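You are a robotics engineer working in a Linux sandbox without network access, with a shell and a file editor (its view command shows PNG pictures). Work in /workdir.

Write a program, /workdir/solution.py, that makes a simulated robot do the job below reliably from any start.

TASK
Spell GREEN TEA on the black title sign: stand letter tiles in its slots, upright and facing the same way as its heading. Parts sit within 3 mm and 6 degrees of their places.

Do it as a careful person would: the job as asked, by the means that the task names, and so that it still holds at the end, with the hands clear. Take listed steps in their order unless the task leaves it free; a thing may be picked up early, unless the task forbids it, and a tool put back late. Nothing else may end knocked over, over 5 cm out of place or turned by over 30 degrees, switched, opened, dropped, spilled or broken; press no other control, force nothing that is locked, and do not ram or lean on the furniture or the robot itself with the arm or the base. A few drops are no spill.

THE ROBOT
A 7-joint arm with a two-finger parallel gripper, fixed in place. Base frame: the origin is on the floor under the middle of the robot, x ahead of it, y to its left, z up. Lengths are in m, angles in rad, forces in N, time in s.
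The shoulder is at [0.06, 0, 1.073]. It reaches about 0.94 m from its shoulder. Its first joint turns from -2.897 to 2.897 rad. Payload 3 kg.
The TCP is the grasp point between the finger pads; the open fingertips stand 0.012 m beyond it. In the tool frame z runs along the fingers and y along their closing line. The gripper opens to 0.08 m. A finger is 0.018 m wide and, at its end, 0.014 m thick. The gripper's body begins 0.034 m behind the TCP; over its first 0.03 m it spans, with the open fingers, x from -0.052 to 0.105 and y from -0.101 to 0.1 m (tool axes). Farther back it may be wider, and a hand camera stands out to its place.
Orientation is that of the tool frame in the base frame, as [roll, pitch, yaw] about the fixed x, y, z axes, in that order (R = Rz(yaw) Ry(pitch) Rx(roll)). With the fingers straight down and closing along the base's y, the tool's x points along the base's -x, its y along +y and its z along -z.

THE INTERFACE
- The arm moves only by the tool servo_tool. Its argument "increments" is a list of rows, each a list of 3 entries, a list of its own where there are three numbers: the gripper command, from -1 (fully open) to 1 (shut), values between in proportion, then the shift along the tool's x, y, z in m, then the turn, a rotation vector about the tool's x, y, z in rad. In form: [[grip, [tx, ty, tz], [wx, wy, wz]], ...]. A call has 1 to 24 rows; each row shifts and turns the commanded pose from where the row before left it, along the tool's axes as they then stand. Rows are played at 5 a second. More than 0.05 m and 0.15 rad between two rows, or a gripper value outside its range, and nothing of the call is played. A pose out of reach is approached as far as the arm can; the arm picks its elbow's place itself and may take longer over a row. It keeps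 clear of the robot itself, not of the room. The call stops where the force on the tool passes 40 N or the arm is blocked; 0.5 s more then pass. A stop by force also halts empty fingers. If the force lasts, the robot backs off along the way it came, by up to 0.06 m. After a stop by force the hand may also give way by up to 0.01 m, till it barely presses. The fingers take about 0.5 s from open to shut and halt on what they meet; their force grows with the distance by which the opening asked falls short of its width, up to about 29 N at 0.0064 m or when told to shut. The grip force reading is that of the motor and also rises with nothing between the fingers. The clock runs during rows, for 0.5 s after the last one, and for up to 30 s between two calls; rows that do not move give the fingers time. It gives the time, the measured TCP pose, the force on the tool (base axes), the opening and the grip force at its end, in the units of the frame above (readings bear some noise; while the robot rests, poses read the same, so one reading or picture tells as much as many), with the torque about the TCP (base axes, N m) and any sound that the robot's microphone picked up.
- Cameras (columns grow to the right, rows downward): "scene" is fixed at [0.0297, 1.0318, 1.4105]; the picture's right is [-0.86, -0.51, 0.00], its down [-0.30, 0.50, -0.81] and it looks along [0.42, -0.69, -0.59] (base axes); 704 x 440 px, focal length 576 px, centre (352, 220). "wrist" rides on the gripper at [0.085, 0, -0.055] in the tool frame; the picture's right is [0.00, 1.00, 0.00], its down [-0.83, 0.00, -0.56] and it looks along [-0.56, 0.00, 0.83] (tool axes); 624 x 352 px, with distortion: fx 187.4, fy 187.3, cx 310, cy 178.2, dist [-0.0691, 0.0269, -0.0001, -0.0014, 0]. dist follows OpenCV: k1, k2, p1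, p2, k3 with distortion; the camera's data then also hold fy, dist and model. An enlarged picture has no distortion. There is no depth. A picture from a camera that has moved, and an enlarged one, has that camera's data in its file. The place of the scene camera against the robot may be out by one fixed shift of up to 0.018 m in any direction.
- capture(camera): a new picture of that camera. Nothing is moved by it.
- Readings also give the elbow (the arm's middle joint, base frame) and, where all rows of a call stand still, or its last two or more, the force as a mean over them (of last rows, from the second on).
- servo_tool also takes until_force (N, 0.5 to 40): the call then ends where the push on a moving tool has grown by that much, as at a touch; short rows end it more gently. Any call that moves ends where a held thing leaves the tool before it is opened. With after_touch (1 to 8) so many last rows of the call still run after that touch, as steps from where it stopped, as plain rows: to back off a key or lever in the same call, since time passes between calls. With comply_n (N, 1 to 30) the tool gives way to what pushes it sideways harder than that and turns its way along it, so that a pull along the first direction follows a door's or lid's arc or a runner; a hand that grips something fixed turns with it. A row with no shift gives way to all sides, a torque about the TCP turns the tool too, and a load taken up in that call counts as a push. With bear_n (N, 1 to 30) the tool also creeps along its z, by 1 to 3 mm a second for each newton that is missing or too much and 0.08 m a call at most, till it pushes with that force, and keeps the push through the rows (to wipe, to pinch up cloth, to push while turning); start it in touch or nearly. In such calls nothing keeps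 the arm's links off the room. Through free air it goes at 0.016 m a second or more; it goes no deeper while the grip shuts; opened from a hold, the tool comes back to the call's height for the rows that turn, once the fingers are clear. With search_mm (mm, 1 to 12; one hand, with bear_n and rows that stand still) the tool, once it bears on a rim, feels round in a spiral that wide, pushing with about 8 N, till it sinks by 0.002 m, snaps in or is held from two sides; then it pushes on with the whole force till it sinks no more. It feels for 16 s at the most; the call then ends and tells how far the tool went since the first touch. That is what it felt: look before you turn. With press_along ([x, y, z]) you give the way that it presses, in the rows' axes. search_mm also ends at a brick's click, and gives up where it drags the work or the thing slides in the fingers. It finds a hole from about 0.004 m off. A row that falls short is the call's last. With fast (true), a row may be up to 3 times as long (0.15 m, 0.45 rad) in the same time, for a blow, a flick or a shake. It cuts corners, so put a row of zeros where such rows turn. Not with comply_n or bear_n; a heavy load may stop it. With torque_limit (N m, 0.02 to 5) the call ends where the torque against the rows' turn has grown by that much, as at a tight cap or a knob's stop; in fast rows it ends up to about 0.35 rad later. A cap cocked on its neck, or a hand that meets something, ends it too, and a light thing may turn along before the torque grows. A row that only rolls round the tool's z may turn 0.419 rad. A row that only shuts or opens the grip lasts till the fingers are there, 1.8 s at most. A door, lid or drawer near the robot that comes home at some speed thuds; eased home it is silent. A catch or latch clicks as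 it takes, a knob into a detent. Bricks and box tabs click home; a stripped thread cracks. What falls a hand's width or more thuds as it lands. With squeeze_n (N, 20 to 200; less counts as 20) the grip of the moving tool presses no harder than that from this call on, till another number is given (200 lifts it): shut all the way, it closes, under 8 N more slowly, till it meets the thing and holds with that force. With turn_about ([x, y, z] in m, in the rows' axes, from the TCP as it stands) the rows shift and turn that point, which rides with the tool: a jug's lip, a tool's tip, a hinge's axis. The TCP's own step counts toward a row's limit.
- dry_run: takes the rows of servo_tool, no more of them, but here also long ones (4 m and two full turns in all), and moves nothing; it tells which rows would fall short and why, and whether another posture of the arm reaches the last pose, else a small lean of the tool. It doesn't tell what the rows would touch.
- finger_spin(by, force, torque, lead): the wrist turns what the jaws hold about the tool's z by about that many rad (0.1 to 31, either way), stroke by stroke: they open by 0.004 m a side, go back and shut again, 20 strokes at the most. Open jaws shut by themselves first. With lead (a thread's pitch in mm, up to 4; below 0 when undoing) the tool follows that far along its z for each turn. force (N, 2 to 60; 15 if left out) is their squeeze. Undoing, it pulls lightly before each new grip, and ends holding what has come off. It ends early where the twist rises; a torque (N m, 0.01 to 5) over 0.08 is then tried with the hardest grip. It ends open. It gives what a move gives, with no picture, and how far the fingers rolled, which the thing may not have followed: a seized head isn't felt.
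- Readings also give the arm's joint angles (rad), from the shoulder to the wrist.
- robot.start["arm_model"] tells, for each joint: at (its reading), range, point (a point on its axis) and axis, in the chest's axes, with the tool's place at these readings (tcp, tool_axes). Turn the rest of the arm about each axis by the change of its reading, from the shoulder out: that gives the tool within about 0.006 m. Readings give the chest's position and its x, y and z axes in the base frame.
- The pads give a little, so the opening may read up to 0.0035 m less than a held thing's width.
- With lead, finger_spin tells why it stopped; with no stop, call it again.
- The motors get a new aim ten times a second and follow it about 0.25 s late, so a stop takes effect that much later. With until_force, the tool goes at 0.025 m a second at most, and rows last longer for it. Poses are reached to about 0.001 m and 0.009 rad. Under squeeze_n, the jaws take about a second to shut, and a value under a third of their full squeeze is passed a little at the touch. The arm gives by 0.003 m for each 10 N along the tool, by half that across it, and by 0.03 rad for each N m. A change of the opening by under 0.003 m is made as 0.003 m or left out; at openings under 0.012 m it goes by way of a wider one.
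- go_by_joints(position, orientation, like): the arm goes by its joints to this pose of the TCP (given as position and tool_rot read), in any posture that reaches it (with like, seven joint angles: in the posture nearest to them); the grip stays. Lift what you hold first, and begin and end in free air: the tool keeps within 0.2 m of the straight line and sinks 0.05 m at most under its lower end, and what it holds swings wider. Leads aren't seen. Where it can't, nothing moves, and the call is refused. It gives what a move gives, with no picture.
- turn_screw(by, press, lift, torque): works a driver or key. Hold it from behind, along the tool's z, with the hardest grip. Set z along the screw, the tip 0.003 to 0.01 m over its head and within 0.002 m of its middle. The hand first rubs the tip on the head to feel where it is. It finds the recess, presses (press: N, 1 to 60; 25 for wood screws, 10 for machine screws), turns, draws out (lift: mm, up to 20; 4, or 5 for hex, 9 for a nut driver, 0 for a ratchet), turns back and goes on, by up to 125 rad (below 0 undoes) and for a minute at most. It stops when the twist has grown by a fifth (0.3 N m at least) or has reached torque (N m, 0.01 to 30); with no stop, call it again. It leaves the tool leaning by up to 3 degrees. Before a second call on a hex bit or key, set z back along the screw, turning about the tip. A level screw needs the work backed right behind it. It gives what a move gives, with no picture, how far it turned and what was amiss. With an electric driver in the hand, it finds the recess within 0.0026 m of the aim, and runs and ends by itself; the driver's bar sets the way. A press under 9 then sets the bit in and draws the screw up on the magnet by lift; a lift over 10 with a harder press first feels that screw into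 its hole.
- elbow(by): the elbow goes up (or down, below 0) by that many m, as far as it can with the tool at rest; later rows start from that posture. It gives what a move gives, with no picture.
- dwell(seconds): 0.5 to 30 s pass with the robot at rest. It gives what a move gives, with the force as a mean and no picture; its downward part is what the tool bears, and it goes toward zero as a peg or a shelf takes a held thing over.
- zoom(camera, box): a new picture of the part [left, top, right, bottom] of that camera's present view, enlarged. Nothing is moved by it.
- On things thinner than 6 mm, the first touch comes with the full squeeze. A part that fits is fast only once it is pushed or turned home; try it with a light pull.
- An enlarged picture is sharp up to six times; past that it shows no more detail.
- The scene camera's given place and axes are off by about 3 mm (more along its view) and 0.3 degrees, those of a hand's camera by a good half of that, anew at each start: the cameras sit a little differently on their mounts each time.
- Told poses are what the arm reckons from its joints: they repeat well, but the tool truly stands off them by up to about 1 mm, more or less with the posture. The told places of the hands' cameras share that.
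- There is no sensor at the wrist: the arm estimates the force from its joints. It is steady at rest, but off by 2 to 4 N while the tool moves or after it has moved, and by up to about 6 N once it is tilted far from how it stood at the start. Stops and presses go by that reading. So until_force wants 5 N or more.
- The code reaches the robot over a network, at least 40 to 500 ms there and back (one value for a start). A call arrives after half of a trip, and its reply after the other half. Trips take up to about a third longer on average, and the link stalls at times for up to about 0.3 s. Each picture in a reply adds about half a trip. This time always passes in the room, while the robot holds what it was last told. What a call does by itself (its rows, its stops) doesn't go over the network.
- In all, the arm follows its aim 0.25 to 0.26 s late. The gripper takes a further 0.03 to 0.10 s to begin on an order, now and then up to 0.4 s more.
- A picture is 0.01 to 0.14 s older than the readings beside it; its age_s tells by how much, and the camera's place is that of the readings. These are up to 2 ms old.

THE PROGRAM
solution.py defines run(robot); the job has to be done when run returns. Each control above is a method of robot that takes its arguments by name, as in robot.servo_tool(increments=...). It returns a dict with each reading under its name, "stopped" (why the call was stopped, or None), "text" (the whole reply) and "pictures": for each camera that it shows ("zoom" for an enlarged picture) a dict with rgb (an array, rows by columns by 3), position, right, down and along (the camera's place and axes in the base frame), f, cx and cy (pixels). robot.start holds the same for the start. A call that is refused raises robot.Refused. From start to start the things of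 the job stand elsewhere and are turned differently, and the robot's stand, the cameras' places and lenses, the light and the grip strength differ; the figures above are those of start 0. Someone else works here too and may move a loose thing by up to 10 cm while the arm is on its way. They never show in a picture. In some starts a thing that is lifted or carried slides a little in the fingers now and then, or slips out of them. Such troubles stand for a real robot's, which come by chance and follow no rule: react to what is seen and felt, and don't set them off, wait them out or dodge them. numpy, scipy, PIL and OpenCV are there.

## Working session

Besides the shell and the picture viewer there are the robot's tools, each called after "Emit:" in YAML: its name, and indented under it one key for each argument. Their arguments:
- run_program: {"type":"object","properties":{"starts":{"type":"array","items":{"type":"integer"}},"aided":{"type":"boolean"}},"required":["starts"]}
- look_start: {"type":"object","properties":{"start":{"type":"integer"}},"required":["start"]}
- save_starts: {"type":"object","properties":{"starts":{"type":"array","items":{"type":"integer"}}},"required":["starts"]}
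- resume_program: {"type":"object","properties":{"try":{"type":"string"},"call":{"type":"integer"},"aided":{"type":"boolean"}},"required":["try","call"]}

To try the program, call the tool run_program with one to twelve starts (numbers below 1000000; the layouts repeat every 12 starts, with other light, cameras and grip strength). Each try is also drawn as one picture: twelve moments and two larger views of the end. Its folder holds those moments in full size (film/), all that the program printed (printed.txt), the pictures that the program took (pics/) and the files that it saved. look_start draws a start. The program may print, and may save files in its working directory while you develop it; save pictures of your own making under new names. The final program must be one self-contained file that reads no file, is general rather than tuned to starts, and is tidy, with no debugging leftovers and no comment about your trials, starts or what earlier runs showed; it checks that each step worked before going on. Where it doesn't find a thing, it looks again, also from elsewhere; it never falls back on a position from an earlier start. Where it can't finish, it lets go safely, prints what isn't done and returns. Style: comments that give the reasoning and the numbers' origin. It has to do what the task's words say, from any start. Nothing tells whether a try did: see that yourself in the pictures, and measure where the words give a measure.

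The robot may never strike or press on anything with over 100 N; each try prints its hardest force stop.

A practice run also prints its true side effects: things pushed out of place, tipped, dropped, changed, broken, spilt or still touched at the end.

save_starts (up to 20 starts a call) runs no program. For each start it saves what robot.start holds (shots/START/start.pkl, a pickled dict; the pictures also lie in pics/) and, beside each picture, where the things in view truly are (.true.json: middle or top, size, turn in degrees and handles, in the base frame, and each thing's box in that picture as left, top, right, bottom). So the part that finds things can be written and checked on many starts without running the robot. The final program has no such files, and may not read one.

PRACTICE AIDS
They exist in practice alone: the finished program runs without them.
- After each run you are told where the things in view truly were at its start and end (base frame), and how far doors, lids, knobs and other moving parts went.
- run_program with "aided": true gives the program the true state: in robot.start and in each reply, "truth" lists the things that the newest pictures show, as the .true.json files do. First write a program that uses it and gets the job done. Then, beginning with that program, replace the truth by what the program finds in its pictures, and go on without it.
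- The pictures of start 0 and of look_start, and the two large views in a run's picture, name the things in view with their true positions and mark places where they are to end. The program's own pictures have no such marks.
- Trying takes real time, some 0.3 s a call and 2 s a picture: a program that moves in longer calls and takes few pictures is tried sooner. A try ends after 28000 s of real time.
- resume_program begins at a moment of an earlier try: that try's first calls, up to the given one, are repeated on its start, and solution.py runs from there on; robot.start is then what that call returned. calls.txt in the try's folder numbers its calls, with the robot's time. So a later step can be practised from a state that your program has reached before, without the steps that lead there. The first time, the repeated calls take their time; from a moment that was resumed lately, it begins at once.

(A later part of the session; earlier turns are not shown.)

Emit:
run_program:
  starts: [24,25,26,27,31,32,34,35]
  aided: true

```text
start 24: the program ran to its end; ended at 114 s after 83 calls; force stops 0; side effects: none; picture: runs/008_start24/film.png
truly, at the start (base frame, m): title sign middle [0.586, 0.528, 0.818], turned -79.0 degrees; letter g tile middle [0.816, 0.279, 0.829], turned 126.0 degrees; letter r tile middle [0.353, 0.69, 0.836], turned -51.0 degrees; letter e tile middle [0.294, 0.642, 0.836], turned -51.0 degrees; letter e tile middle [0.383, 0.653, 0.836], turned -51.0 degrees; letter n tile middle [0.74, 0.194, 0.836], turned -48.0 degrees; letter t tile middle [0.265, 0.678, 0.836], turned -51.0 degrees; letter e tile middle [0.734, 0.314, 0.836], turned -48.0 degrees; letter a tile middle [0.721, 0.152, 0.829], turned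 124.0 degrees; letter k tile middle [0.709, 0.229, 0.836], turned -48.0 degrees
truly, at the end (base frame, m): title sign middle [0.586, 0.528, 0.818], turned -79.0 degrees; letter g tile middle [0.816, 0.279, 0.829], turned 126.0 degrees; letter r tile middle [0.353, 0.69, 0.836], turned -51.0 degrees; letter e tile middle [0.294, 0.642, 0.836], turned -51.0 degrees; letter e tile middle [0.383, 0.653, 0.836], turned -51.0 degrees; letter n tile middle [0.74, 0.194, 0.836], turned -48.0 degrees; letter t tile middle [0.265, 0.678, 0.836], turned -51.0 degrees; letter e tile middle [0.734, 0.314, 0.836], turned -48.0 degrees; letter a tile middle [0.721, 0.152, 0.829], turned 124.0 degrees; letter s tile middle [0.324, 0.726, 0.836], turned -51.0 degrees; oak letter rack middle [0.324, 0.666, 0.808], turned -51.0 degrees; bottle cap middle [0.354, 0.869, 0.916], turned -35.0 degrees; letter m tile middle [0.324, 0.605, 0.836], turned -51.0 degrees; bitters bottle middle [0.354, 0.869, 0.865], turned -35.0 degrees; spirit measure middle [0.29, 0.997, 0.844], turned -45.0 degrees; lime middle [0.205, 1.054, 0.823], turned -15.0 degrees
clock 113 cpu 6 calls 99

start 25: the program ran to its end; ended at 114 s after 96 calls; force stops 0; side effects: none; picture: runs/008_start25/film.png
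truly, at the start (base frame, m): title sign middle [0.576, 0.485, 0.818], turned 98.0 degrees; letter g tile middle [0.771, 0.242, 0.829], turned -19.0 degrees; letter r tile middle [0.288, 0.697, 0.836], turned -42.0 degrees; letter e tile middle [0.237, 0.641, 0.836], turned -42.0 degrees; letter e tile middle [0.323, 0.665, 0.836], turned -42.0 degrees; letter n tile middle [0.716, 0.142, 0.836], turned -32.0 degrees; letter t tile middle [0.202, 0.672, 0.836], turned -42.0 degrees; letter e tile middle [0.713, 0.277, 0.829], turned -32.0 degrees; letter a tile middle [0.637, 0.192, 0.836], turned -32.0 degrees; letter k tile middle [0.676, 0.167, 0.836], turned -32.0 degrees; walnut letter rack middle [0.697, 0.199, 0.808], turned -32.0 degrees
truly, at the end (base frame, m): title sign middle [0.576, 0.485, 0.818], turned 98.0 degrees; letter g tile middle [0.771, 0.242, 0.829], turned -19.0 degrees; letter r tile middle [0.288, 0.697, 0.836], turned -42.0 degrees; letter e tile middle [0.237, 0.641, 0.836], turned -42.0 degrees; letter e tile middle [0.323, 0.665, 0.836], turned -42.0 degrees; letter n tile middle [0.716, 0.142, 0.836], turned -32.0 degrees; letter t tile middle [0.202, 0.672, 0.836], turned -42.0 degrees; letter e tile middle [0.713, 0.277, 0.829], turned -32.0 degrees; letter a tile middle [0.637, 0.192, 0.836], turned -32.0 degrees; letter m tile middle [0.272, 0.609, 0.836], turned -42.0 degrees; letter s tile middle [0.253, 0.729, 0.836], turned -42.0 degrees; oak letter rack middle [0.263, 0.669, 0.808], turned -42.0 degrees; bottle cap middle [0.319, 0.834, 0.916], turned -35.0 degrees; bitters bottle middle [0.319, 0.834, 0.865], turned -35.0 degrees; spirit measure middle [0.255, 0.962, 0.844], turned -45.0 degrees; lime middle [0.17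, 1.018, 0.823], turned -15.0 degrees
clock 114 cpu 6 calls 112

start 26: the program ran to its end; ended at 75 s after 64 calls; force stops 0; side effects: none; picture: runs/008_start26/film.png
truly, at the start (base frame, m): title sign middle [0.712, 0.446, 0.818], turned -122.0 degrees; letter g tile middle [0.863, 0.282, 0.836], turned -43.0 degrees; letter r tile middle [0.392, 0.714, 0.836], turned -66.0 degrees; letter e tile middle [0.323, 0.683, 0.836], turned -66.0 degrees; letter e tile middle [0.411, 0.672, 0.836], turned -66.0 degrees; letter n tile middle [0.812, 0.227, 0.836], turned -43.0 degrees; letter t tile middle [0.303, 0.726, 0.836], turned -66.0 degrees; letter e tile middle [0.795, 0.346, 0.836], turned -43.0 degrees; letter a tile middle [0.743, 0.291, 0.836], turned -43.0 degrees; letter m tile middle [0.342, 0.64, 0.836], turned -66.0 degrees; oak letter rack middle [0.357, 0.699, 0.808], turned -66.0 degrees; letter s tile middle [0.373, 0.757, 0.836], turned -66.0 degrees
truly, at the end (base frame, m): title sign middle [0.712, 0.446, 0.818], turned -122.0 degrees; letter g tile middle [0.863, 0.282, 0.836], turned -43.0 degrees; letter r tile middle [0.392, 0.714, 0.836], turned -66.0 degrees; letter e tile middle [0.323, 0.683, 0.836], turned -66.0 degrees; letter e tile middle [0.411, 0.672, 0.836], turned -66.0 degrees; letter n tile middle [0.812, 0.227, 0.836], turned -43.0 degrees; letter t tile middle [0.303, 0.726, 0.836], turned -66.0 degrees; letter e tile middle [0.795, 0.346, 0.836], turned -43.0 degrees; letter a tile middle [0.743, 0.291, 0.836], turned -43.0 degrees; letter s tile middle [0.373, 0.757, 0.836], turned -66.0 degrees; letter m tile middle [0.342, 0.64, 0.836], turned -66.0 degrees; oak letter rack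 middle [0.357, 0.699, 0.808], turned -66.0 degrees; bottle cap middle [0.425, 0.869, 0.916], turned -35.0 degrees; bitters bottle middle [0.425, 0.869, 0.865], turned -35.0 degrees; spirit measure middle [0.361, 0.997, 0.844], turned -45.0 degrees; lime middle [0.276, 1.054, 0.823], turned -15.0 degrees
clock 75 cpu 6 calls 79

start 27: the program ran to its end; ended at 95 s after 75 calls; force stops 0; side effects: none; picture: runs/008_start27/film.png
truly, at the start (base frame, m): title sign middle [0.554, 0.555, 0.818], turned 77.0 degrees; letter g tile middle [0.787, 0.29, 0.836], turned -36.0 degrees; letter r tile middle [0.363, 0.701, 0.836], turned -54.0 degrees; letter e tile middle [0.302, 0.656, 0.836], turned -54.0 degrees; letter e tile middle [0.391, 0.663, 0.836], turned -54.0 degrees; letter n tile middle [0.785, 0.093, 0.829], turned -13.0 degrees; letter t tile middle [0.205, 0.672, 0.829], turned 129.0 degrees; letter e tile middle [0.711, 0.346, 0.836], turned -36.0 degrees; letter a tile middle [0.666, 0.284, 0.836], turned -36.0 degrees; letter m tile middle [0.33, 0.618, 0.836], turned -54.0 degrees; oak letter rack middle [0.333, 0.678, 0.808], turned -54.0 degrees
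truly, at the end (base frame, m): title sign middle [0.554, 0.555, 0.818], turned 77.0 degrees; letter g tile middle [0.787, 0.29, 0.836], turned -36.0 degrees; letter r tile middle [0.363, 0.701, 0.836], turned -54.0 degrees; letter e tile middle [0.302, 0.656, 0.836], turned -54.0 degrees; letter e tile middle [0.391, 0.663, 0.836], turned -54.0 degrees; letter n tile middle [0.785, 0.093, 0.829], turned -13.0 degrees; letter t tile middle [0.205, 0.672, 0.829], turned 129.0 degrees; letter e tile middle [0.711, 0.346, 0.836], turned -36.0 degrees; letter a tile middle [0.666, 0.284, 0.836], turned -36.0 degrees; letter m tile middle [0.33, 0.618, 0.836], turned -54.0 degrees; oak letter rack middle [0.333, 0.678, 0.808], turned -54.0 degrees; letter s tile middle [0.336, 0.739, 0.836], turned -54.0 degrees; bottle cap middle [0.354, 0.869, 0.916], turned -35.0 degrees; bitters bottle middle [0.354, 0.869, 0.865], turned -35.0 degrees; spirit measure middle [0.29, 0.997, 0.844], turned -45.0 degrees
clock 94 cpu 6 calls 90

start 31: the program ran to its end; ended at 97 s after 80 calls; force stops 0; side effects: none; picture: runs/008_start31/film.png
truly, at the start (base frame, m): title sign middle [0.504, 0.535, 0.818], turned -159.0 degrees; letter g tile middle [0.77, 0.249, 0.829], turned 129.0 degrees; letter r tile middle [0.153, 0.648, 0.829], turned -83.0 degrees; letter e tile middle [0.24, 0.621, 0.836], turned -67.0 degrees; letter e tile middle [0.328, 0.607, 0.836], turned -67.0 degrees; letter n tile middle [0.706, 0.152, 0.836], turned -45.0 degrees; letter t tile middle [0.222, 0.664, 0.836], turned -67.0 degrees; letter e tile middle [0.717, 0.3, 0.829], turned 140.0 degrees; letter a tile middle [0.593, 0.323, 0.829], turned 148.0 degrees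; letter m tile middle [0.258, 0.578, 0.836], turned -67.0 degrees
truly, at the end (base frame, m): title sign middle [0.504, 0.535, 0.818], turned -159.0 degrees; letter g tile middle [0.77, 0.249, 0.829], turned 129.0 degrees; letter r tile middle [0.153, 0.648, 0.829], turned -83.0 degrees; letter e tile middle [0.24, 0.621, 0.836], turned -67.0 degrees; letter e tile middle [0.328, 0.607, 0.836], turned -67.0 degrees; letter n tile middle [0.706, 0.152, 0.836], turned -45.0 degrees; letter t tile middle [0.222, 0.664, 0.836], turned -67.0 degrees; letter e tile middle [0.717, 0.3, 0.829], turned 140.0 degrees; letter a tile middle [0.593, 0.323, 0.829], turned 148.0 degrees; letter s tile middle [0.292, 0.694, 0.836], turned -67.0 degrees; bottle cap middle [0.319, 0.834, 0.916], turned -35.0 degrees; oak letter rack middle [0.275, 0.636, 0.808], turned -67.0 degrees; bitters bottle middle [0.319, 0.834, 0.865], turned -35.0 degrees; letter m tile middle [0.258, 0.578, 0.836], turned -67.0 degrees; spirit measure middle [0.254, 0.962, 0.844], turned -45.0 degrees; lime middle [0.169, 1.018, 0.823], turned -15.0 degrees
clock 97 cpu 6 calls 96

start 32: the program ran to its end; ended at 103 s after 85 calls; force stops 0; side effects: none; picture: runs/008_start32/film.png
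truly, at the start (base frame, m): title sign middle [0.637, 0.481, 0.818], turned -179.0 degrees; letter g tile middle [0.893, 0.164, 0.836], turned -59.0 degrees; letter r tile middle [0.396, 0.634, 0.836], turned -42.0 degrees; letter e tile middle [0.344, 0.578, 0.836], turned -42.0 degrees; letter e tile middle [0.43, 0.602, 0.836], turned -43.0 degrees; letter n tile middle [0.848, 0.09, 0.829], turned -148.0 degrees; letter t tile middle [0.26, 0.604, 0.829], turned -72.0 degrees; letter e tile middle [0.845, 0.244, 0.836], turned -59.0 degrees; letter a tile middle [0.729, 0.217, 0.829], turned -68.0 degrees; letter m tile middle [0.379, 0.546, 0.836], turned -42.0 degrees; letter s tile middle [0.361, 0.665, 0.836], turned -42.0 degrees; oak letter rack middle [0.37, 0.606, 0.808], turned -43.0 degrees
truly, at the end (base frame, m): title sign middle [0.637, 0.481, 0.818], turned -179.0 degrees; letter g tile middle [0.893, 0.164, 0.836], turned -59.0 degrees; letter r tile middle [0.396, 0.634, 0.836], turned -42.0 degrees; letter e tile middle [0.344, 0.578, 0.836], turned -42.0 degrees; letter e tile middle [0.43, 0.602, 0.836], turned -43.0 degrees; letter n tile middle [0.848, 0.09, 0.829], turned -148.0 degrees; letter t tile middle [0.26, 0.604, 0.829], turned -72.0 degrees; letter e tile middle [0.845, 0.244, 0.836], turned -59.0 degrees; letter a tile middle [0.729, 0.217, 0.829], turned -68.0 degrees; letter s tile middle [0.361, 0.665, 0.836], turned -42.0 degrees; oak letter rack middle [0.37, 0.606, 0.808], turned -43.0 degrees; letter m tile middle [0.379, 0.546, 0.836], turned -42.0 degrees; bottle cap middle [0.425, 0.798, 0.916], turned -35.0 degrees; bitters bottle middle [0.425, 0.798, 0.865], turned -35.0 degrees; spirit measure middle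 [0.361, 0.926, 0.844], turned -45.0 degrees; lime middle [0.276, 0.983, 0.823], turned -15.0 degrees
clock 103 cpu 7 calls 101

start 34: the program ran to its end; ended at 110 s after 67 calls; force stops 0; side effects: none; picture: runs/008_start34/film.png
truly, at the start (base frame, m): title sign middle [0.532, 0.483, 0.818], turned -142.0 degrees; letter g tile middle [0.903, 0.117, 0.829], turned 133.0 degrees; letter r tile middle [0.4, 0.608, 0.829], turned -70.0 degrees; letter e tile middle [0.326, 0.512, 0.836], turned -43.0 degrees; letter e tile middle [0.412, 0.535, 0.836], turned -43.0 degrees; letter n tile middle [0.774, 0.039, 0.836], turned -55.0 degrees; letter t tile middle [0.292, 0.544, 0.836], turned -43.0 degrees; letter e tile middle [0.781, 0.159, 0.836], turned -55.0 degrees; letter a tile middle [0.719, 0.115, 0.836], turned -55.0 degrees; letter m tile middle [0.36, 0.48, 0.836], turned -43.0 degrees; oak letter rack middle [0.352, 0.54, 0.808], turned -43.0 degrees; letter s tile middle [0.344, 0.6, 0.836], turned -43.0 degrees; bottle cap middle [0.425, 0.728, 0.916], turned -35.0 degrees
truly, at the end (base frame, m): title sign middle [0.532, 0.483, 0.818], turned -142.0 degrees; letter g tile middle [0.903, 0.117, 0.829], turned 133.0 degrees; letter r tile middle [0.4, 0.608, 0.829], turned -70.0 degrees; letter e tile middle [0.326, 0.512, 0.836], turned -43.0 degrees; letter e tile middle [0.412, 0.535, 0.836], turned -43.0 degrees; letter n tile middle [0.774, 0.039, 0.836], turned -55.0 degrees; letter t tile middle [0.292, 0.544, 0.836], turned -43.0 degrees; letter e tile middle [0.781, 0.159, 0.836], turned -55.0 degrees; letter a tile middle [0.719, 0.115, 0.836], turned -55.0 degrees; letter s tile middle [0.344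, 0.6, 0.836], turned -43.0 degrees; letter m tile middle [0.36, 0.48, 0.836], turned -43.0 degrees; oak letter rack middle [0.352, 0.54, 0.808], turned -43.0 degrees; bottle cap middle [0.425, 0.728, 0.916], turned -35.0 degrees; bitters bottle middle [0.425, 0.728, 0.865], turned -35.0 degrees; spirit measure middle [0.361, 0.856, 0.844], turned -45.0 degrees; green liqueur bottle middle [0.647, 0.768, 0.967], turned -57.0 degrees
clock 109 cpu 5 calls 80

start 35: the program ran to its end; ended at 86 s after 69 calls; force stops 0; side effects: none; picture: runs/008_start35/film.png
truly, at the start (base frame, m): title sign middle [0.609, 0.467, 0.818], turned -88.0 degrees; letter g tile middle [0.84, 0.113, 0.836], turned -51.0 degrees; letter r tile middle [0.348, 0.568, 0.836], turned -45.0 degrees; letter e tile middle [0.294, 0.514, 0.836], turned -45.0 degrees; letter e tile middle [0.255, 0.613, 0.829], turned -148.0 degrees; letter n tile middle [0.781, 0.065, 0.836], turned -51.0 degrees; letter t tile middle [0.261, 0.547, 0.836], turned -45.0 degrees; letter e tile middle [0.78, 0.185, 0.836], turned -51.0 degrees; letter a tile middle [0.721, 0.137, 0.836], turned -51.0 degrees; letter m tile middle [0.327, 0.481, 0.836], turned -45.0 degrees
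truly, at the end (base frame, m): title sign middle [0.609, 0.467, 0.818], turned -88.0 degrees; letter g tile middle [0.84, 0.113, 0.836], turned -51.0 degrees; letter r tile middle [0.348, 0.568, 0.836], turned -45.0 degrees; letter e tile middle [0.294, 0.514, 0.836], turned -45.0 degrees; letter e tile middle [0.255, 0.613, 0.829], turned -148.0 degrees; letter n tile middle [0.781, 0.065, 0.836], turned -51.0 degrees; letter t tile middle [0.261, 0.547, 0.836], turned -45.0 degrees; letter e tile middle [0.78, 0.185, 0.836], turned -51.0 degrees; letter a tile middle [0.721, 0.137, 0.836], turned -51.0 degrees; letter s tile middle [0.315, 0.601, 0.836], turned -45.0 degrees; letter m tile middle [0.327, 0.481, 0.836], turned -45.0 degrees; oak letter rack middle [0.321, 0.541, 0.808], turned -45.0 degrees; bottle cap middle [0.39, 0.763, 0.916], turned -35.0 degrees; bitters bottle middle [0.39, 0.763, 0.865], turned -35.0 degrees; spirit measure middle [0.325, 0.891, 0.844], turned -45.0 degrees; lime middle [0.24, 0.948, 0.823], turned -15.0 degrees
clock 85 cpu 6 calls 83
```

```bash
cd /workdir && cat build.sh && ls && ls dev runs && wc -l src/*.py && cat src/1_geometry.py
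```

```text
#!/bin/sh
cd /workdir
if [ "$1" = final ]; then cat src/[1-9]_*.py > solution.py; else cat src/[1-9]_*.py dev/tail.py > solution.py; fi
python -c "import ast;ast.parse(open('solution.py').read())" && wc -l solution.py
build.sh
dev
pics
runs
shots
solution.py
src
start0
dev:
a.png
a.py
b.png
base.py
crops.pkl
exp_looks.py
lib.py
m.png
m2.png
mont.py
scene0.png
scene1.png
stats.py
t1.py
t2.py
t3.py
t4.py
t5.py
t6.py
t7.py
tail.py
truth0.pkl
truth1.pkl
truth10.pkl
truth11.pkl
truth2.pkl
truth3.pkl
truth4.pkl
truth5.pkl
truth6.pkl
truth7.pkl
truth8.pkl
truth9.pkl
u.py
w.png
wrist0.png
wrist1.png

runs:
002_start1
004_start0
005_start6
006_start0
006_start1
006_start10
006_start11
006_start2
006_start3
006_start4
006_start5
006_start6
006_start7
006_start8
006_start9
007_start6
008_start24
008_start25
008_start26
008_start27
008_start31
008_start32
008_start34
008_start35
  192 src/1_geometry.py
  370 src/2_vision.py
  190 src/3_arm.py
  288 src/4_scene.py
  403 src/5_job.py
 1443 total
"""Spell GREEN TEA with letter tiles in the slots of the title sign.

The wrist camera surveys the counter and finds the sign and the tiles by fitting
boxes to their outlines. Each tile is read, taken by its faces and measured in
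the hand. Its slot is measured with the same camera from the same side, so the
error of the camera's mount drops out, as it must with 0.5 mm of play a side.
For slots beyond the arm's reach the sign is slid nearer, and back afterwards.

Lengths are in m, angles in rad, forces in N. Frames are 4 x 4 matrices. A tile
and the sign have x to the reader's right, y away from the reader and z up.
"""
import collections
import itertools
import string

import cv2
import numpy as np
from scipy import ndimage
from scipy.spatial.transform import Rotation

WORD = "GREENTEA"

# Measured sizes of the things.
COUNTER_Z = 0.800
TILE_HALF = np.array([0.018, 0.007, 0.029])
TILE_ROUNDING = 0.0015
RACK_FLOOR, RACK_TOP = 0.007, 0.016                # above the counter
SIGN_HALF = np.array([0.195, 0.031, 0.018])
SLOT_HALF = np.array([0.0185, 0.00755])
SLOT_DEPTH = 0.014
# Five slots and three, 42 mm apart and 20 mm more between the words. Seen from
# the heading the five are on the left, so this pattern also tells the front.
SLOT_X = np.array([-0.157, -0.115, -0.073, -0.031, 0.011, 0.073, 0.115, 0.157])

UP = np.array([0.0, 0.0, 1.0])
SIGNS = np.array(list(itertools.product((-1, 1), repeat=3)))


# ---------------------------------------------------------------- geometry

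def frame(position=(0, 0, 0), axes=np.eye(3)):
    result = np.eye(4)
    result[:3, :3], result[:3, 3] = axes, position
    return result


def shift(x=0.0, y=0.0, z=0.0):
    return frame((x, y, z))


def turn(x=0.0, y=0.0, z=0.0):
    return frame(axes=Rotation.from_rotvec((x, y, z)).as_matrix())


def inverse(f):
    return frame(-f[:3, :3].T @ f[:3, 3], f[:3, :3].T)


def apply(f, points):
    return np.asarray(points) @ f[:3, :3].T + f[:3, 3]


def rotation_vector(f):
    return Rotation.from_matrix(f[:3, :3]).as_rotvec()


def yaw_of(f):
    return np.arctan2(f[1, 0], f[0, 0])


def standing(x, y, z, yaw):
    return shift(x, y, z) @ turn(z=yaw)


def apart(a, b):
    """Distance and angle between two frames."""
    return np.linalg.norm(a[:3, 3] - b[:3, 3]), np.linalg.norm(rotation_vector(inverse(a) @ b))


def unit(v):
    return v / np.maximum(np.linalg.norm(v, axis=-1, keepdims=True), 1e-12)


def lattice(*ranges):
    """All points of a grid; each range is (first, last, count)."""
    axes = np.meshgrid(*[np.linspace(*r) for r in ranges], indexing="ij")
    return np.stack(axes, -1).reshape(-1, len(ranges))


class Box:
    """A cuboid with rounded edges, hidden below the height of its seat's rim."""

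    def __init__(self, pose, half, rounding=0.0, rim=-np.inf):
        self.pose, self.half, self.rounding, self.rim = pose, half, rounding, rim

    @property
    def centre(self):
        return self.pose[:3, 3]

    def corners(self, margin=0.0):
        points = apply(self.pose, SIGNS * (self.half + margin))
        points[:, 2] = np.maximum(points[:, 2], self.rim)
        return points

    def edge_points(self):
        """Points along all twelve edges, 5 mm apart at most."""
        ranges = [[(-h, h, int(h / 0.0025) + 2 if k == long else 2) for k, h in enumerate(self.half)]
                  for long in range(3)]
        return apply(self.pose, np.vstack([lattice(*r) for r in ranges]))

    def distance(self, points):
        """Distance of the points from the box, below zero inside it."""
        beyond = np.abs(apply(inverse(self.pose), points)) - self.half
        return np.linalg.norm(np.maximum(beyond, 0), axis=-1) + np.minimum(beyond.max(-1), 0)

    def hides(self, points, eye, margin=0.001):
        """Which of the points have the box between them and the eye."""
        back = inverse(self.pose)
        start = apply(back, eye)
        ray = apply(back, points) - start
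        ray = np.where(np.abs(ray) < 1e-9, 1e-9, ray)
        a, b = (-self.half - margin - start) / ray, (self.half + margin - start) / ray
        enter, leave = np.minimum(a, b).max(-1), np.maximum(a, b).min(-1)
        return (enter < leave) & (enter < 1) & (leave > 0)

    def outline(self, eye, spacing):
        """Points of the silhouette seen from the eye, with outward and lengthwise directions."""
        inner, axes = self.half - self.rounding, self.pose[:3, :3]
        parts = []
        for k, si, sj in itertools.product(range(3), (-1, 1), (-1, 1)):
            first, second = si * axes[:, (k + 1) % 3], sj * axes[:, (k + 2) % 3]
            middle = self.centre + first * inner[(k + 1) % 3] + second * inner[(k + 2) % 3]
            if (first @ (eye - middle) > 0) != (second @ (eye - middle) > 0):
                parts.append(edge_marks(middle, axes[:, k], inner[k], first + second, eye, spacing))
        points, outward, along = (np.concatenate(p) for p in zip(*parts))
        points = points + self.rounding * outward
        shown = points[:, 2] > self.rim + 0.002
        return points[shown], outward[shown], along[shown]


def edge_marks(middle, along, half_length, side, eye, spacing):
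    """Points on an edge, clear of its ends, with the direction across it as the eye sees it."""
    reach = half_length - 0.001
    points = middle + np.linspace(-reach, reach, int(2 * reach / spacing) + 2)[:, None] * along
    across = unit(np.cross(along, eye - middle))
    across = across if across @ side > 0 else -across
    return points, np.tile(across, (len(points), 1)), np.tile(along, (len(points), 1))


class Tile(Box):
    def __init__(self, pose, rim=COUNTER_Z):
        super().__init__(pose, TILE_HALF, TILE_ROUNDING, rim)
        self.letter = None      # once it is read, the letter is on the -y face, top towards +z
        self.blank = set()      # the faces (-1, 1) that were seen to be blank
        self.looks = 0          # how often it was the object of a close look
        self.drawn = False      # whether its rack has been drawn nearer

    @property
    def upright(self):
        return self.pose[2, 2] > np.cos(0.15)

    @property
    def racked(self):
        return self.rim == COUNTER_Z + RACK_TOP

    def succeed(self, old):
        """Takes over what was known of this tile. A box looks the same after a half turn about any axis."""
        turns = [np.eye(4)] + [turn(*np.pi * axis) for axis in np.eye(3)]
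        self.pose = min((self.pose @ t for t in turns), key=lambda pose: apart(pose, old.pose)[1])
        self.letter, self.blank, self.looks, self.drawn = old.letter, set(old.blank), old.looks, old.drawn


class Sign(Box):
    def __init__(self, pose):
        super().__init__(pose, SIGN_HALF)

    @property
    def top(self):
        return self.centre[2] + SIGN_HALF[2]

    def seat(self, slot):
        """The frame of a tile that stands on the floor of this slot."""
        return self.pose @ shift(SLOT_X[slot], 0, SIGN_HALF[2] - SLOT_DEPTH + TILE_HALF[2])

    def slot_rims(self, slots, eye, spacing):
        """Points on the slots' rims, with the direction into the slot and along the rim."""
        axes, parts = self.pose[:3, :3], []
        for slot, k, side in itertools.product(slots, (0, 1), (-1, 1)):
            middle = apply(self.pose, (SLOT_X[slot], 0, SIGN_HALF[2])) + side * SLOT_HALF[k] * axes[:, k]
            parts.append(edge_marks(middle, axes[:, 1 - k], SLOT_HALF[1 - k] - 0.001,
                                    -side * axes[:, k], eye, spacing))
        return tuple(np.concatenate(p) for p in zip(*parts))
```

```bash
cd /workdir && cat src/2_vision.py
```

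```text
# ---------------------------------------------------------------- pictures

# The counter's teal relative to its green channel. Scaling every picture to it
# removes exposure and colour cast; the sign is then neutral at about 0.85.
COUNTER_COLOUR = np.array([0.63, 1.0, 1.02], np.float32)
# On that scale the weakest channel is over 1.6 on a tile and under 1.35 on oak or on the sign.
WHITE = 1.45


def camera_frame(data):
    axes = np.column_stack([data["right"], data["down"], data["along"]])
    return frame(data["position"], Rotation.from_matrix(axes).as_matrix())


class Picture:
    """A picture without distortion, with its camera and its pixel classes."""

    def __init__(self, data):
        camera = camera_frame(data)
        self.camera, self.eye, self.f = camera, camera[:3, 3], data["f"]
        # The given centre counts from the picture's corner, arrays from the first pixel's middle.
        lens = np.array([[self.f, 0, data["cx"] - 0.5], [0, self.f, data["cy"] - 0.5], [0, 0, 1]])
        self.matrix = lens @ inverse(camera)[:3]
        rgb = data["rgb"].astype(np.float32) + 2
        r, g, b = cv2.split(cv2.GaussianBlur(rgb, (0, 0), 1.2))
        self.counter = (r < 0.79 * g) & (b > 0.85 * g) & (b < 1.22 * g) & (g > 25) & (g < 190)
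        if self.counter.mean() > 0.03:
            rgb *= COUNTER_COLOUR / np.median(rgb[self.counter], axis=0)
        else:
            rgb /= 90   # the counter's usual green level
        self.rgb, self.whiteness = rgb, rgb.min(2)
        self.log_brightness = np.log(rgb.mean(2))
        self.redness = np.log(rgb[..., 0] / rgb[..., 1])
        r, g, b = cv2.split(cv2.GaussianBlur(rgb, (0, 0), 0.8))
        least = np.minimum(np.minimum(r, g), b)
        self.grey = (np.abs(np.log(r / b)) < 0.17) & (least < WHITE)
        white = (least > WHITE) & (least > 0.66 * r)
        ink = (g > 1.2 * r) & (g > 1.15 * b)
        self.tile = ndimage.binary_fill_holes(white | ink & ndimage.binary_dilation(white, iterations=3))
        self.open = np.ones(white.shape, bool)     # False where the hand is in the way

    def project(self, points):
        p = np.asarray(points) @ self.matrix[:, :3].T + self.matrix[:, 3]
        return p[..., :2] / np.maximum(p[..., 2:], 1e-3)

    def pixel_size(self, point):
        return (point - self.eye) @ self.camera[:3, 2] / self.f

    def sample(self, image, points):
        """The image's values where the points lie, zero outside it."""
        uv = self.project(points)
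        return ndimage.map_coordinates(image, [uv[..., 1], uv[..., 0]], np.float32, order=1)

    def shows(self, points):
        return self.sample(self.open, points) > 0.99

    def silhouette(self, points):
        mask = np.zeros(self.open.shape, np.uint8)
        if ((points - self.eye) @ self.camera[:3, 2]).min() > 0.005:
            hull = cv2.convexHull(np.round(16 * self.project(points)).astype(np.int32))
            cv2.fillConvexPoly(mask, hull, 1, shift=4)
        return mask > 0

    def plan(self, image, grid, z):
        """The image laid onto the grid at height z."""
        cells = np.array([[grid.step, 0, grid.low[0]], [0, grid.step, grid.low[1]], [0, 0, z], [0, 0, 1]])
        warp = self.matrix @ cells
        laid = cv2.warpPerspective(image.astype(np.float32), warp, grid.shape[::-1],
                                   flags=cv2.INTER_LINEAR | cv2.WARP_INVERSE_MAP)
        rows, columns = np.ogrid[:grid.shape[0], :grid.shape[1]]
        return laid * (warp[2, 0] * columns + warp[2, 1] * rows + warp[2, 2] > 0)


class Grid:
    """Square cells over the counter; arrays on it are indexed [y, x]."""

    def __init__(self, low, high, step):
        self.low, self.step = np.asarray(low, float), step
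        self.shape = tuple(int(n) + 1 for n in (np.asarray(high) - self.low)[::-1] / step)

    def points(self):
        rows, columns = np.indices(self.shape)
        return self.low + self.step * np.stack([columns, rows], -1)

    def lookup(self, values, points):
        cells = np.round((np.asarray(points)[..., :2] - self.low) / self.step).astype(int)
        return values[np.clip(cells[..., 1], 0, self.shape[0] - 1),
                      np.clip(cells[..., 0], 0, self.shape[1] - 1)]


def agreement(pictures, kind, grid, heights):
    """For each cell, the share of the sight lines through these heights that end on that kind of pixel."""
    hits, sights = np.zeros(grid.shape, np.float32), np.zeros(grid.shape, np.float32)
    for picture, z in itertools.product(pictures, heights):
        hits += picture.plan(getattr(picture, kind) & picture.open, grid, z)
        sights += picture.plan(picture.open, grid, z)
    return hits / np.maximum(sights, len(heights))


def rectangles(share, grid, half, ring, yaw_step, least):
    """Rectangles that are full inside and empty in a ring around, best first, as (x, y, yaw)."""
    n = int(np.hypot(*(half[:2] + ring)) / grid.step) + 1
    y, x = np.mgrid[-n:n + 1, -n:n + 1] * grid.step
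    best, best_yaw = np.zeros(grid.shape, np.float32), np.zeros(grid.shape)
    for yaw in np.arange(0, np.pi, yaw_step):
        beyond = np.maximum(np.abs(x * np.cos(yaw) + y * np.sin(yaw)) - half[0],
                            np.abs(y * np.cos(yaw) - x * np.sin(yaw)) - half[1])
        inside, around = beyond < -grid.step / 2, (beyond > grid.step / 2) & (beyond < ring)
        score = cv2.filter2D(share, -1, (inside / inside.sum() - 0.7 * around / around.sum()).astype(np.float32))
        best_yaw[score > best] = yaw
        best = np.maximum(best, score)
    peaks = (best > least) & (best == ndimage.maximum_filter(best, int(2 * half[1] / grid.step) + 1))
    order = np.argsort(-best[peaks])
    return np.column_stack([grid.points()[peaks], best_yaw[peaks]])[order]


# ---------------------------------------------------------------- fitting outlines

def find_steps(picture, image, marks, search, least):
    """How far outward of each mark the image falls most steeply; NaN where it falls by under least."""
    points, outward, along = marks
    pixel = picture.pixel_size(points)[:, None]
    count = int(max(2 * search / np.median(pixel), 4)) + 4
    offsets = 0.5 * pixel * np.arange(-count, count + 1)
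    lines = points[:, None] + offsets[..., None] * outward[:, None]
    profile = np.mean([picture.sample(image, lines + (k * pixel * along)[:, None]) for k in (-1.5, 0, 1.5)], 0)
    fall = -ndimage.gaussian_filter1d(profile, 1.6, axis=1, order=1)
    index = fall[:, 3:-3].argmax(1) + 3
    rows = np.arange(len(points))
    before, peak, after = (fall[rows, index + k] for k in (-1, 0, 1))
    # A blurred step is spread over some seven of these half-pixel samples.
    found = (7 * peak > least) & (peak >= before) & (peak >= after)
    found &= picture.shows(lines[:, 0]) & picture.shows(lines[:, -1])
    fraction = 0.5 * (after - before) / np.maximum(2 * peak - before - after, 1e-9)
    return np.where(found, offsets[rows, index] + 0.5 * pixel[:, 0] * fraction, np.nan)


def fit(box, pictures, edges, spread, searches, slack=0.0):
    """Moves the box till its edges lie on the pictures' edges; gives the share of marks that do.

    edges(picture) gives (image, marks, least step, weight) for the box as it stands.
    spread is how far it may plausibly shift and turn along its own axes, and slack
    how far the pictures may disagree. A seventh unknown, the swell in pixels, takes
    up that bright things look a little wider than they are.
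    """
    start, swell, share = box.pose, 0.0, 0.0
    stiffness = 1 / np.append(spread, 0.7) ** 2
    for search in searches:
        rows, misses, pixels, weights = [], [], [], []
        for picture in pictures:
            for image, marks, least, weight in edges(picture):
                marks = [m[picture.shows(marks[0])] for m in marks]
                if len(marks[0]):
                    pixel = picture.pixel_size(marks[0])
                    point, outward = apply(inverse(box.pose), marks[0]), marks[1] @ box.pose[:3, :3]
                    rows.append(np.column_stack([outward, np.cross(point, outward), pixel]))
                    misses.append(find_steps(picture, image, marks, search, least) - swell * pixel)
                    pixels.append(pixel)
                    weights.append(np.full(len(pixel), weight))
        if not rows:
            return 0.0
        rows, misses, pixels, weights = map(np.concatenate, (rows, misses, pixels, weights))
        found = np.isfinite(misses)
        if found.sum() < 12:
            return 0.0
        rows, misses, noise, weights = rows[found], misses[found], pixels[found] + slack, weights[found]
        drift = inverse(start) @ box.pose
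        so_far = np.concatenate([drift[:3, 3], rotation_vector(drift), [swell]])
        step = np.zeros(7)
        for width in (0.5 * search, 0.25 * search, 0.1 * search, 0.0):
            w = weights / (noise ** 2 * (1 + ((misses - rows @ step) / (width + 0.7 * noise)) ** 2) ** 2)
            step = np.linalg.solve((rows.T * w) @ rows + np.diag(stiffness),
                                   (rows.T * w) @ misses - stiffness * so_far)
        box.pose = box.pose @ shift(*step[:3]) @ turn(*step[3:6])
        swell += step[6]
        share = (np.abs(misses - rows @ step) < 1.2 * noise + 0.0002).sum() / len(found)
    return share


def unhidden(marks, eye, boxes, margin=0.001):
    keep = np.ones(len(marks[0]), bool)
    for box in boxes:
        keep &= ~box.hides(marks[0], eye, margin)
    return [m[keep] for m in marks]


def fit_tile(tile, pictures, others, spread, searches, slack=0.0):
    def edges(picture):
        marks = tile.outline(picture.eye, max(0.0015, 3 * picture.pixel_size(tile.centre)))
        marks = unhidden(marks, picture.eye, others)
        # White on white gives no edge, so marks with another tile behind them are left out too.
        keep = np.ones(len(marks[0]), bool)
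        for other in others:
            if isinstance(other, Tile):
                keep &= ~other.hides(2 * marks[0] - picture.eye, picture.eye)
        return [(picture.whiteness, [m[keep] for m in marks], 0.35, 1.0)]
    return fit(tile, pictures, edges, spread, searches, slack)


def fit_sign(sign, pictures, empty, others, spread, searches, slack=0.0):
    """The outline, grey against teal, finds the sign; the sharper rims of its empty slots settle it."""
    def edges(picture):
        spacing = max(0.002, 3 * picture.pixel_size(sign.centre))
        outline = unhidden(sign.outline(picture.eye, 2 * spacing), picture.eye, others, 0.002)
        result = [(picture.redness, outline, 0.15, 0.3)]
        if len(empty):
            rims = unhidden(sign.slot_rims(empty, picture.eye, spacing), picture.eye, others, 0.002)
            result.append((picture.log_brightness, rims, 0.12, 1.0))
        return result
    return fit(sign, pictures, edges, spread, searches, slack)


def whiteness_of(tile, pictures, others=()):
    """The share of the tile's body that shows white, in the median picture; None if it is out of view."""
    points = apply(tile.pose, lattice((-0.7, 0.7, 4), (-0.4, 0.4, 2), (-0.8, 0.8, 6)) * TILE_HALF)
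    points = points[points[:, 2] > tile.rim + 0.003]
    shares = []
    for picture in pictures:
        seen = unhidden([points[picture.shows(points)]], picture.eye, others, 0.0)[0]
        if len(seen) > len(points) / 3:
            shares.append(picture.sample(picture.tile, seen).mean())
    return np.median(shares) if shares else None


# ---------------------------------------------------------------- finding the sign and the tiles

# Pictures from different sides disagree by this much through the camera mount's error.
MOUNT_SLACK = 0.0007
LEVEL = 0.002       # how far a thing that stands on the counter may seem to tilt


def slot_contrast(sign, pictures, x):
    """How unlike the sign's plain top the middle line looks at x, in the picture where it does least."""
    middle = apply(sign.pose, lattice((x - 0.006, x + 0.006, 5), (-0.004, 0.004, 3), (0.018, 0.018, 1)))
    beside = apply(sign.pose, lattice((-0.15, 0.15, 15), (-0.022, 0.022, 2), (0.018, 0.018, 1)))
    contrasts = []
    for picture in pictures:
        if picture.shows(middle).all() and picture.shows(beside).sum() > 8:
            plain = np.median(picture.sample(picture.log_brightness, beside[picture.shows(beside)]))
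            contrasts.append(np.abs(picture.sample(picture.log_brightness, middle) - plain).mean())
    return min(contrasts, default=np.nan)


def find_sign(pictures, low, high, empty, before=None):
    """The sign, or None. One that was seen before keeps its front: it was only moved a little."""
    grid = Grid(low, high, 0.004)
    share = agreement(pictures, "grey", grid, [COUNTER_Z + 2 * SIGN_HALF[2]])
    spread = [0.02, 0.02, 0.003, LEVEL, LEVEL, 0.1]
    for x, y, yaw in rectangles(share, grid, SIGN_HALF, 0.025, np.radians(3), 0.25)[:4]:
        sign = Sign(standing(x, y, COUNTER_Z + SIGN_HALF[2], yaw))
        if fit_sign(sign, pictures, [], [], spread, (0.015, 0.008, 0.004), MOUNT_SLACK) < 0.35:
            continue
        if before is None:
            # The space between the words lies at x = 0.04; at x = -0.04 there is a slot.
            evidence = slot_contrast(sign, pictures, -0.04) - slot_contrast(sign, pictures, 0.04)
        else:
            evidence = sign.pose[:3, 0] @ before.pose[:3, 0]
        if abs(evidence) > 0.12:
            sign.pose = sign.pose @ turn(z=0.0 if evidence > 0 else np.pi)
            fit_sign(sign, pictures, empty, [], spread, (0.003, 0.002), MOUNT_SLACK)
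            return sign
    return None


def stands_on_counter(tile, pictures):
    """Whether the counter shows right before a face of the tile; a rack reaches out 0.02 m there."""
    for picture, side in itertools.product(pictures, (-1, 1)):
        before = apply(tile.pose, lattice((-0.012, 0.012, 5), (0.012 * side, 0.012 * side, 1), (0, 0, 1)))
        before[:, 2] = COUNTER_Z
        if picture.sample(picture.counter & picture.open, before).mean() > 0.75:
            return True
    return False


def find_standing_tiles(pictures, low, high, known, neighbours=()):
    """Tiles that stand on the counter or in a rack, other than the known boxes.

    Every sight line through a standing tile ends on white, from its foot to its top.
    Cells for which that holds in all pictures make up its footprint.
    """
    grid, guesses = Grid(low, high, 0.002), []
    for foot, rim in ((0.0, 0.0), (RACK_FLOOR, RACK_TOP)):
        heights = COUNTER_Z + np.linspace(rim + 0.004, foot + 2 * TILE_HALF[2] - 0.003, 3)
        share = agreement(pictures, "tile", grid, heights) ** 3
        for x, y, yaw in rectangles(share, grid, TILE_HALF, 0.008, np.radians(7.5), 0.35)[:30]:
            tile = Tile(standing(x, y, COUNTER_Z + foot + TILE_HALF[2], yaw), COUNTER_Z + rim)
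            if stands_on_counter(tile, pictures) == (rim == 0):
                guesses.append(tile)
    return confirm(guesses, pictures, known, neighbours, [0.005, 0.005, 0.003, LEVEL, LEVEL, 0.15])


def confirm(guesses, pictures, known, neighbours, spread):
    """Fits the guessed tiles and keeps those that match the pictures and are not inside a better one."""
    scores = []
    for tile in guesses:
        others = known + [t for t in [*guesses, *neighbours] if 0.025 < np.linalg.norm(t.centre - tile.centre) < 0.15]
        share = fit_tile(tile, pictures, others, spread, (0.005, 0.003, 0.002), MOUNT_SLACK)
        scores.append(share * (whiteness_of(tile, pictures, known) or 0.0) ** 2)
    tiles = []
    for k in np.argsort(scores)[::-1]:
        core = apply(guesses[k].pose, lattice((-0.7, 0.7, 3), (0, 0, 1), (-0.8, 0.8, 3)) * TILE_HALF)
        if scores[k] > 0.45 and all(box.distance(core).min() > 0 for box in known + tiles):
            tiles.append(guesses[k])
    return tiles


# ---------------------------------------------------------------- reading letters

# The face without its rounded border, as a reader sees it, in cells of 0.5 mm.
FACE = lattice((0.026, -0.026, 105), (-0.0155, 0.0155, 63)).reshape(105, 63, 2)


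def pattern_of(ink):
    """The ink stretched to fill a square, so that the letter's size and place do not count."""
    rows, columns = np.nonzero(ink > 0.5)
    cut = ink[rows.min():rows.max() + 1, columns.min():columns.max() + 1].astype(np.float32)
    square = cv2.GaussianBlur(cv2.resize(cut, (24, 24), interpolation=cv2.INTER_AREA), (0, 0), 1.0)
    return unit((square - square.mean()).ravel())


# OpenCV's stroke font, drawn this bold, correlates with the tiles' letters by about 0.9.
PATTERNS = {letter: pattern_of(cv2.putText(np.zeros((170, 170), np.uint8), letter, (30, 130),
                                           cv2.FONT_HERSHEY_SIMPLEX, 4, 1, 15))
            for letter in string.ascii_uppercase}


def ink_on(tile, side, picture, others):
    """How much of the light each cell of a face takes away; None if the face is not in plain view."""
    points = apply(tile.pose, np.dstack([-side * FACE[..., 1], np.full(FACE.shape[:2], side * TILE_HALF[1]),
                                         FACE[..., 0]]))
    if side * tile.pose[:3, 1] @ unit(picture.eye - tile.centre) < 0.25:
        return None
    seen = picture.shows(points) & (points[..., 2] > tile.rim + 0.002)
    for box in others:
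        seen &= ~box.hides(points, picture.eye)
    seen &= picture.sample(picture.tile, points) > 0.5
    if seen[:76].mean() < 0.85 and seen[-76:].mean() < 0.85 or seen[30:-30].mean() < 0.85:
        return None
    red = np.where(seen, picture.sample(picture.rgb[..., 0], points), 0)
    # Closing wipes out the strokes, 5 mm wide, and leaves the bare face with its shading.
    return seen * (1 - red / np.maximum(ndimage.grey_closing(red, (21, 21)), 1e-3))


def read(tile, pictures, others):
    """Notes on the tile what its faces show, and turns its frame so that the letter reads upright."""
    best = (0.0, None, None)
    for picture, side in itertools.product(pictures, (-1, 1)):
        ink = ink_on(tile, side, picture, others)
        if ink is None:
            continue
        strength = np.percentile(ink, 96)
        if strength < 0.15:     # strokes take away 0.3 even in a blurred picture
            tile.blank.add(side)
            tile.letter = None if side < 0 else tile.letter
            continue
        ink = np.minimum(ink / strength, 1)
        parts = ndimage.label(ink > 0.5)[0]
        strokes = parts == np.bincount(parts[parts > 0]).argmax()
        ink *= ndimage.binary_dilation(strokes, iterations=3)
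        rows = np.nonzero(strokes)[0]
        # The letters sit 6 mm above the middle, which tells which end is up.
        inverted = rows.min() + rows.max() > len(ink)
        pattern = pattern_of(ink[::-1, ::-1] if inverted else ink)
        letter = max(PATTERNS, key=lambda name: PATTERNS[name] @ pattern)
        if np.ptp(rows) > 30 and PATTERNS[letter] @ pattern > best[0]:
            best = (PATTERNS[letter] @ pattern, letter, turn(z=np.pi * (side > 0)) @ turn(y=np.pi * inverted))
    if best[0] > 0.72:
        tile.letter, tile.pose, tile.blank = best[1], tile.pose @ best[2], {1}
```

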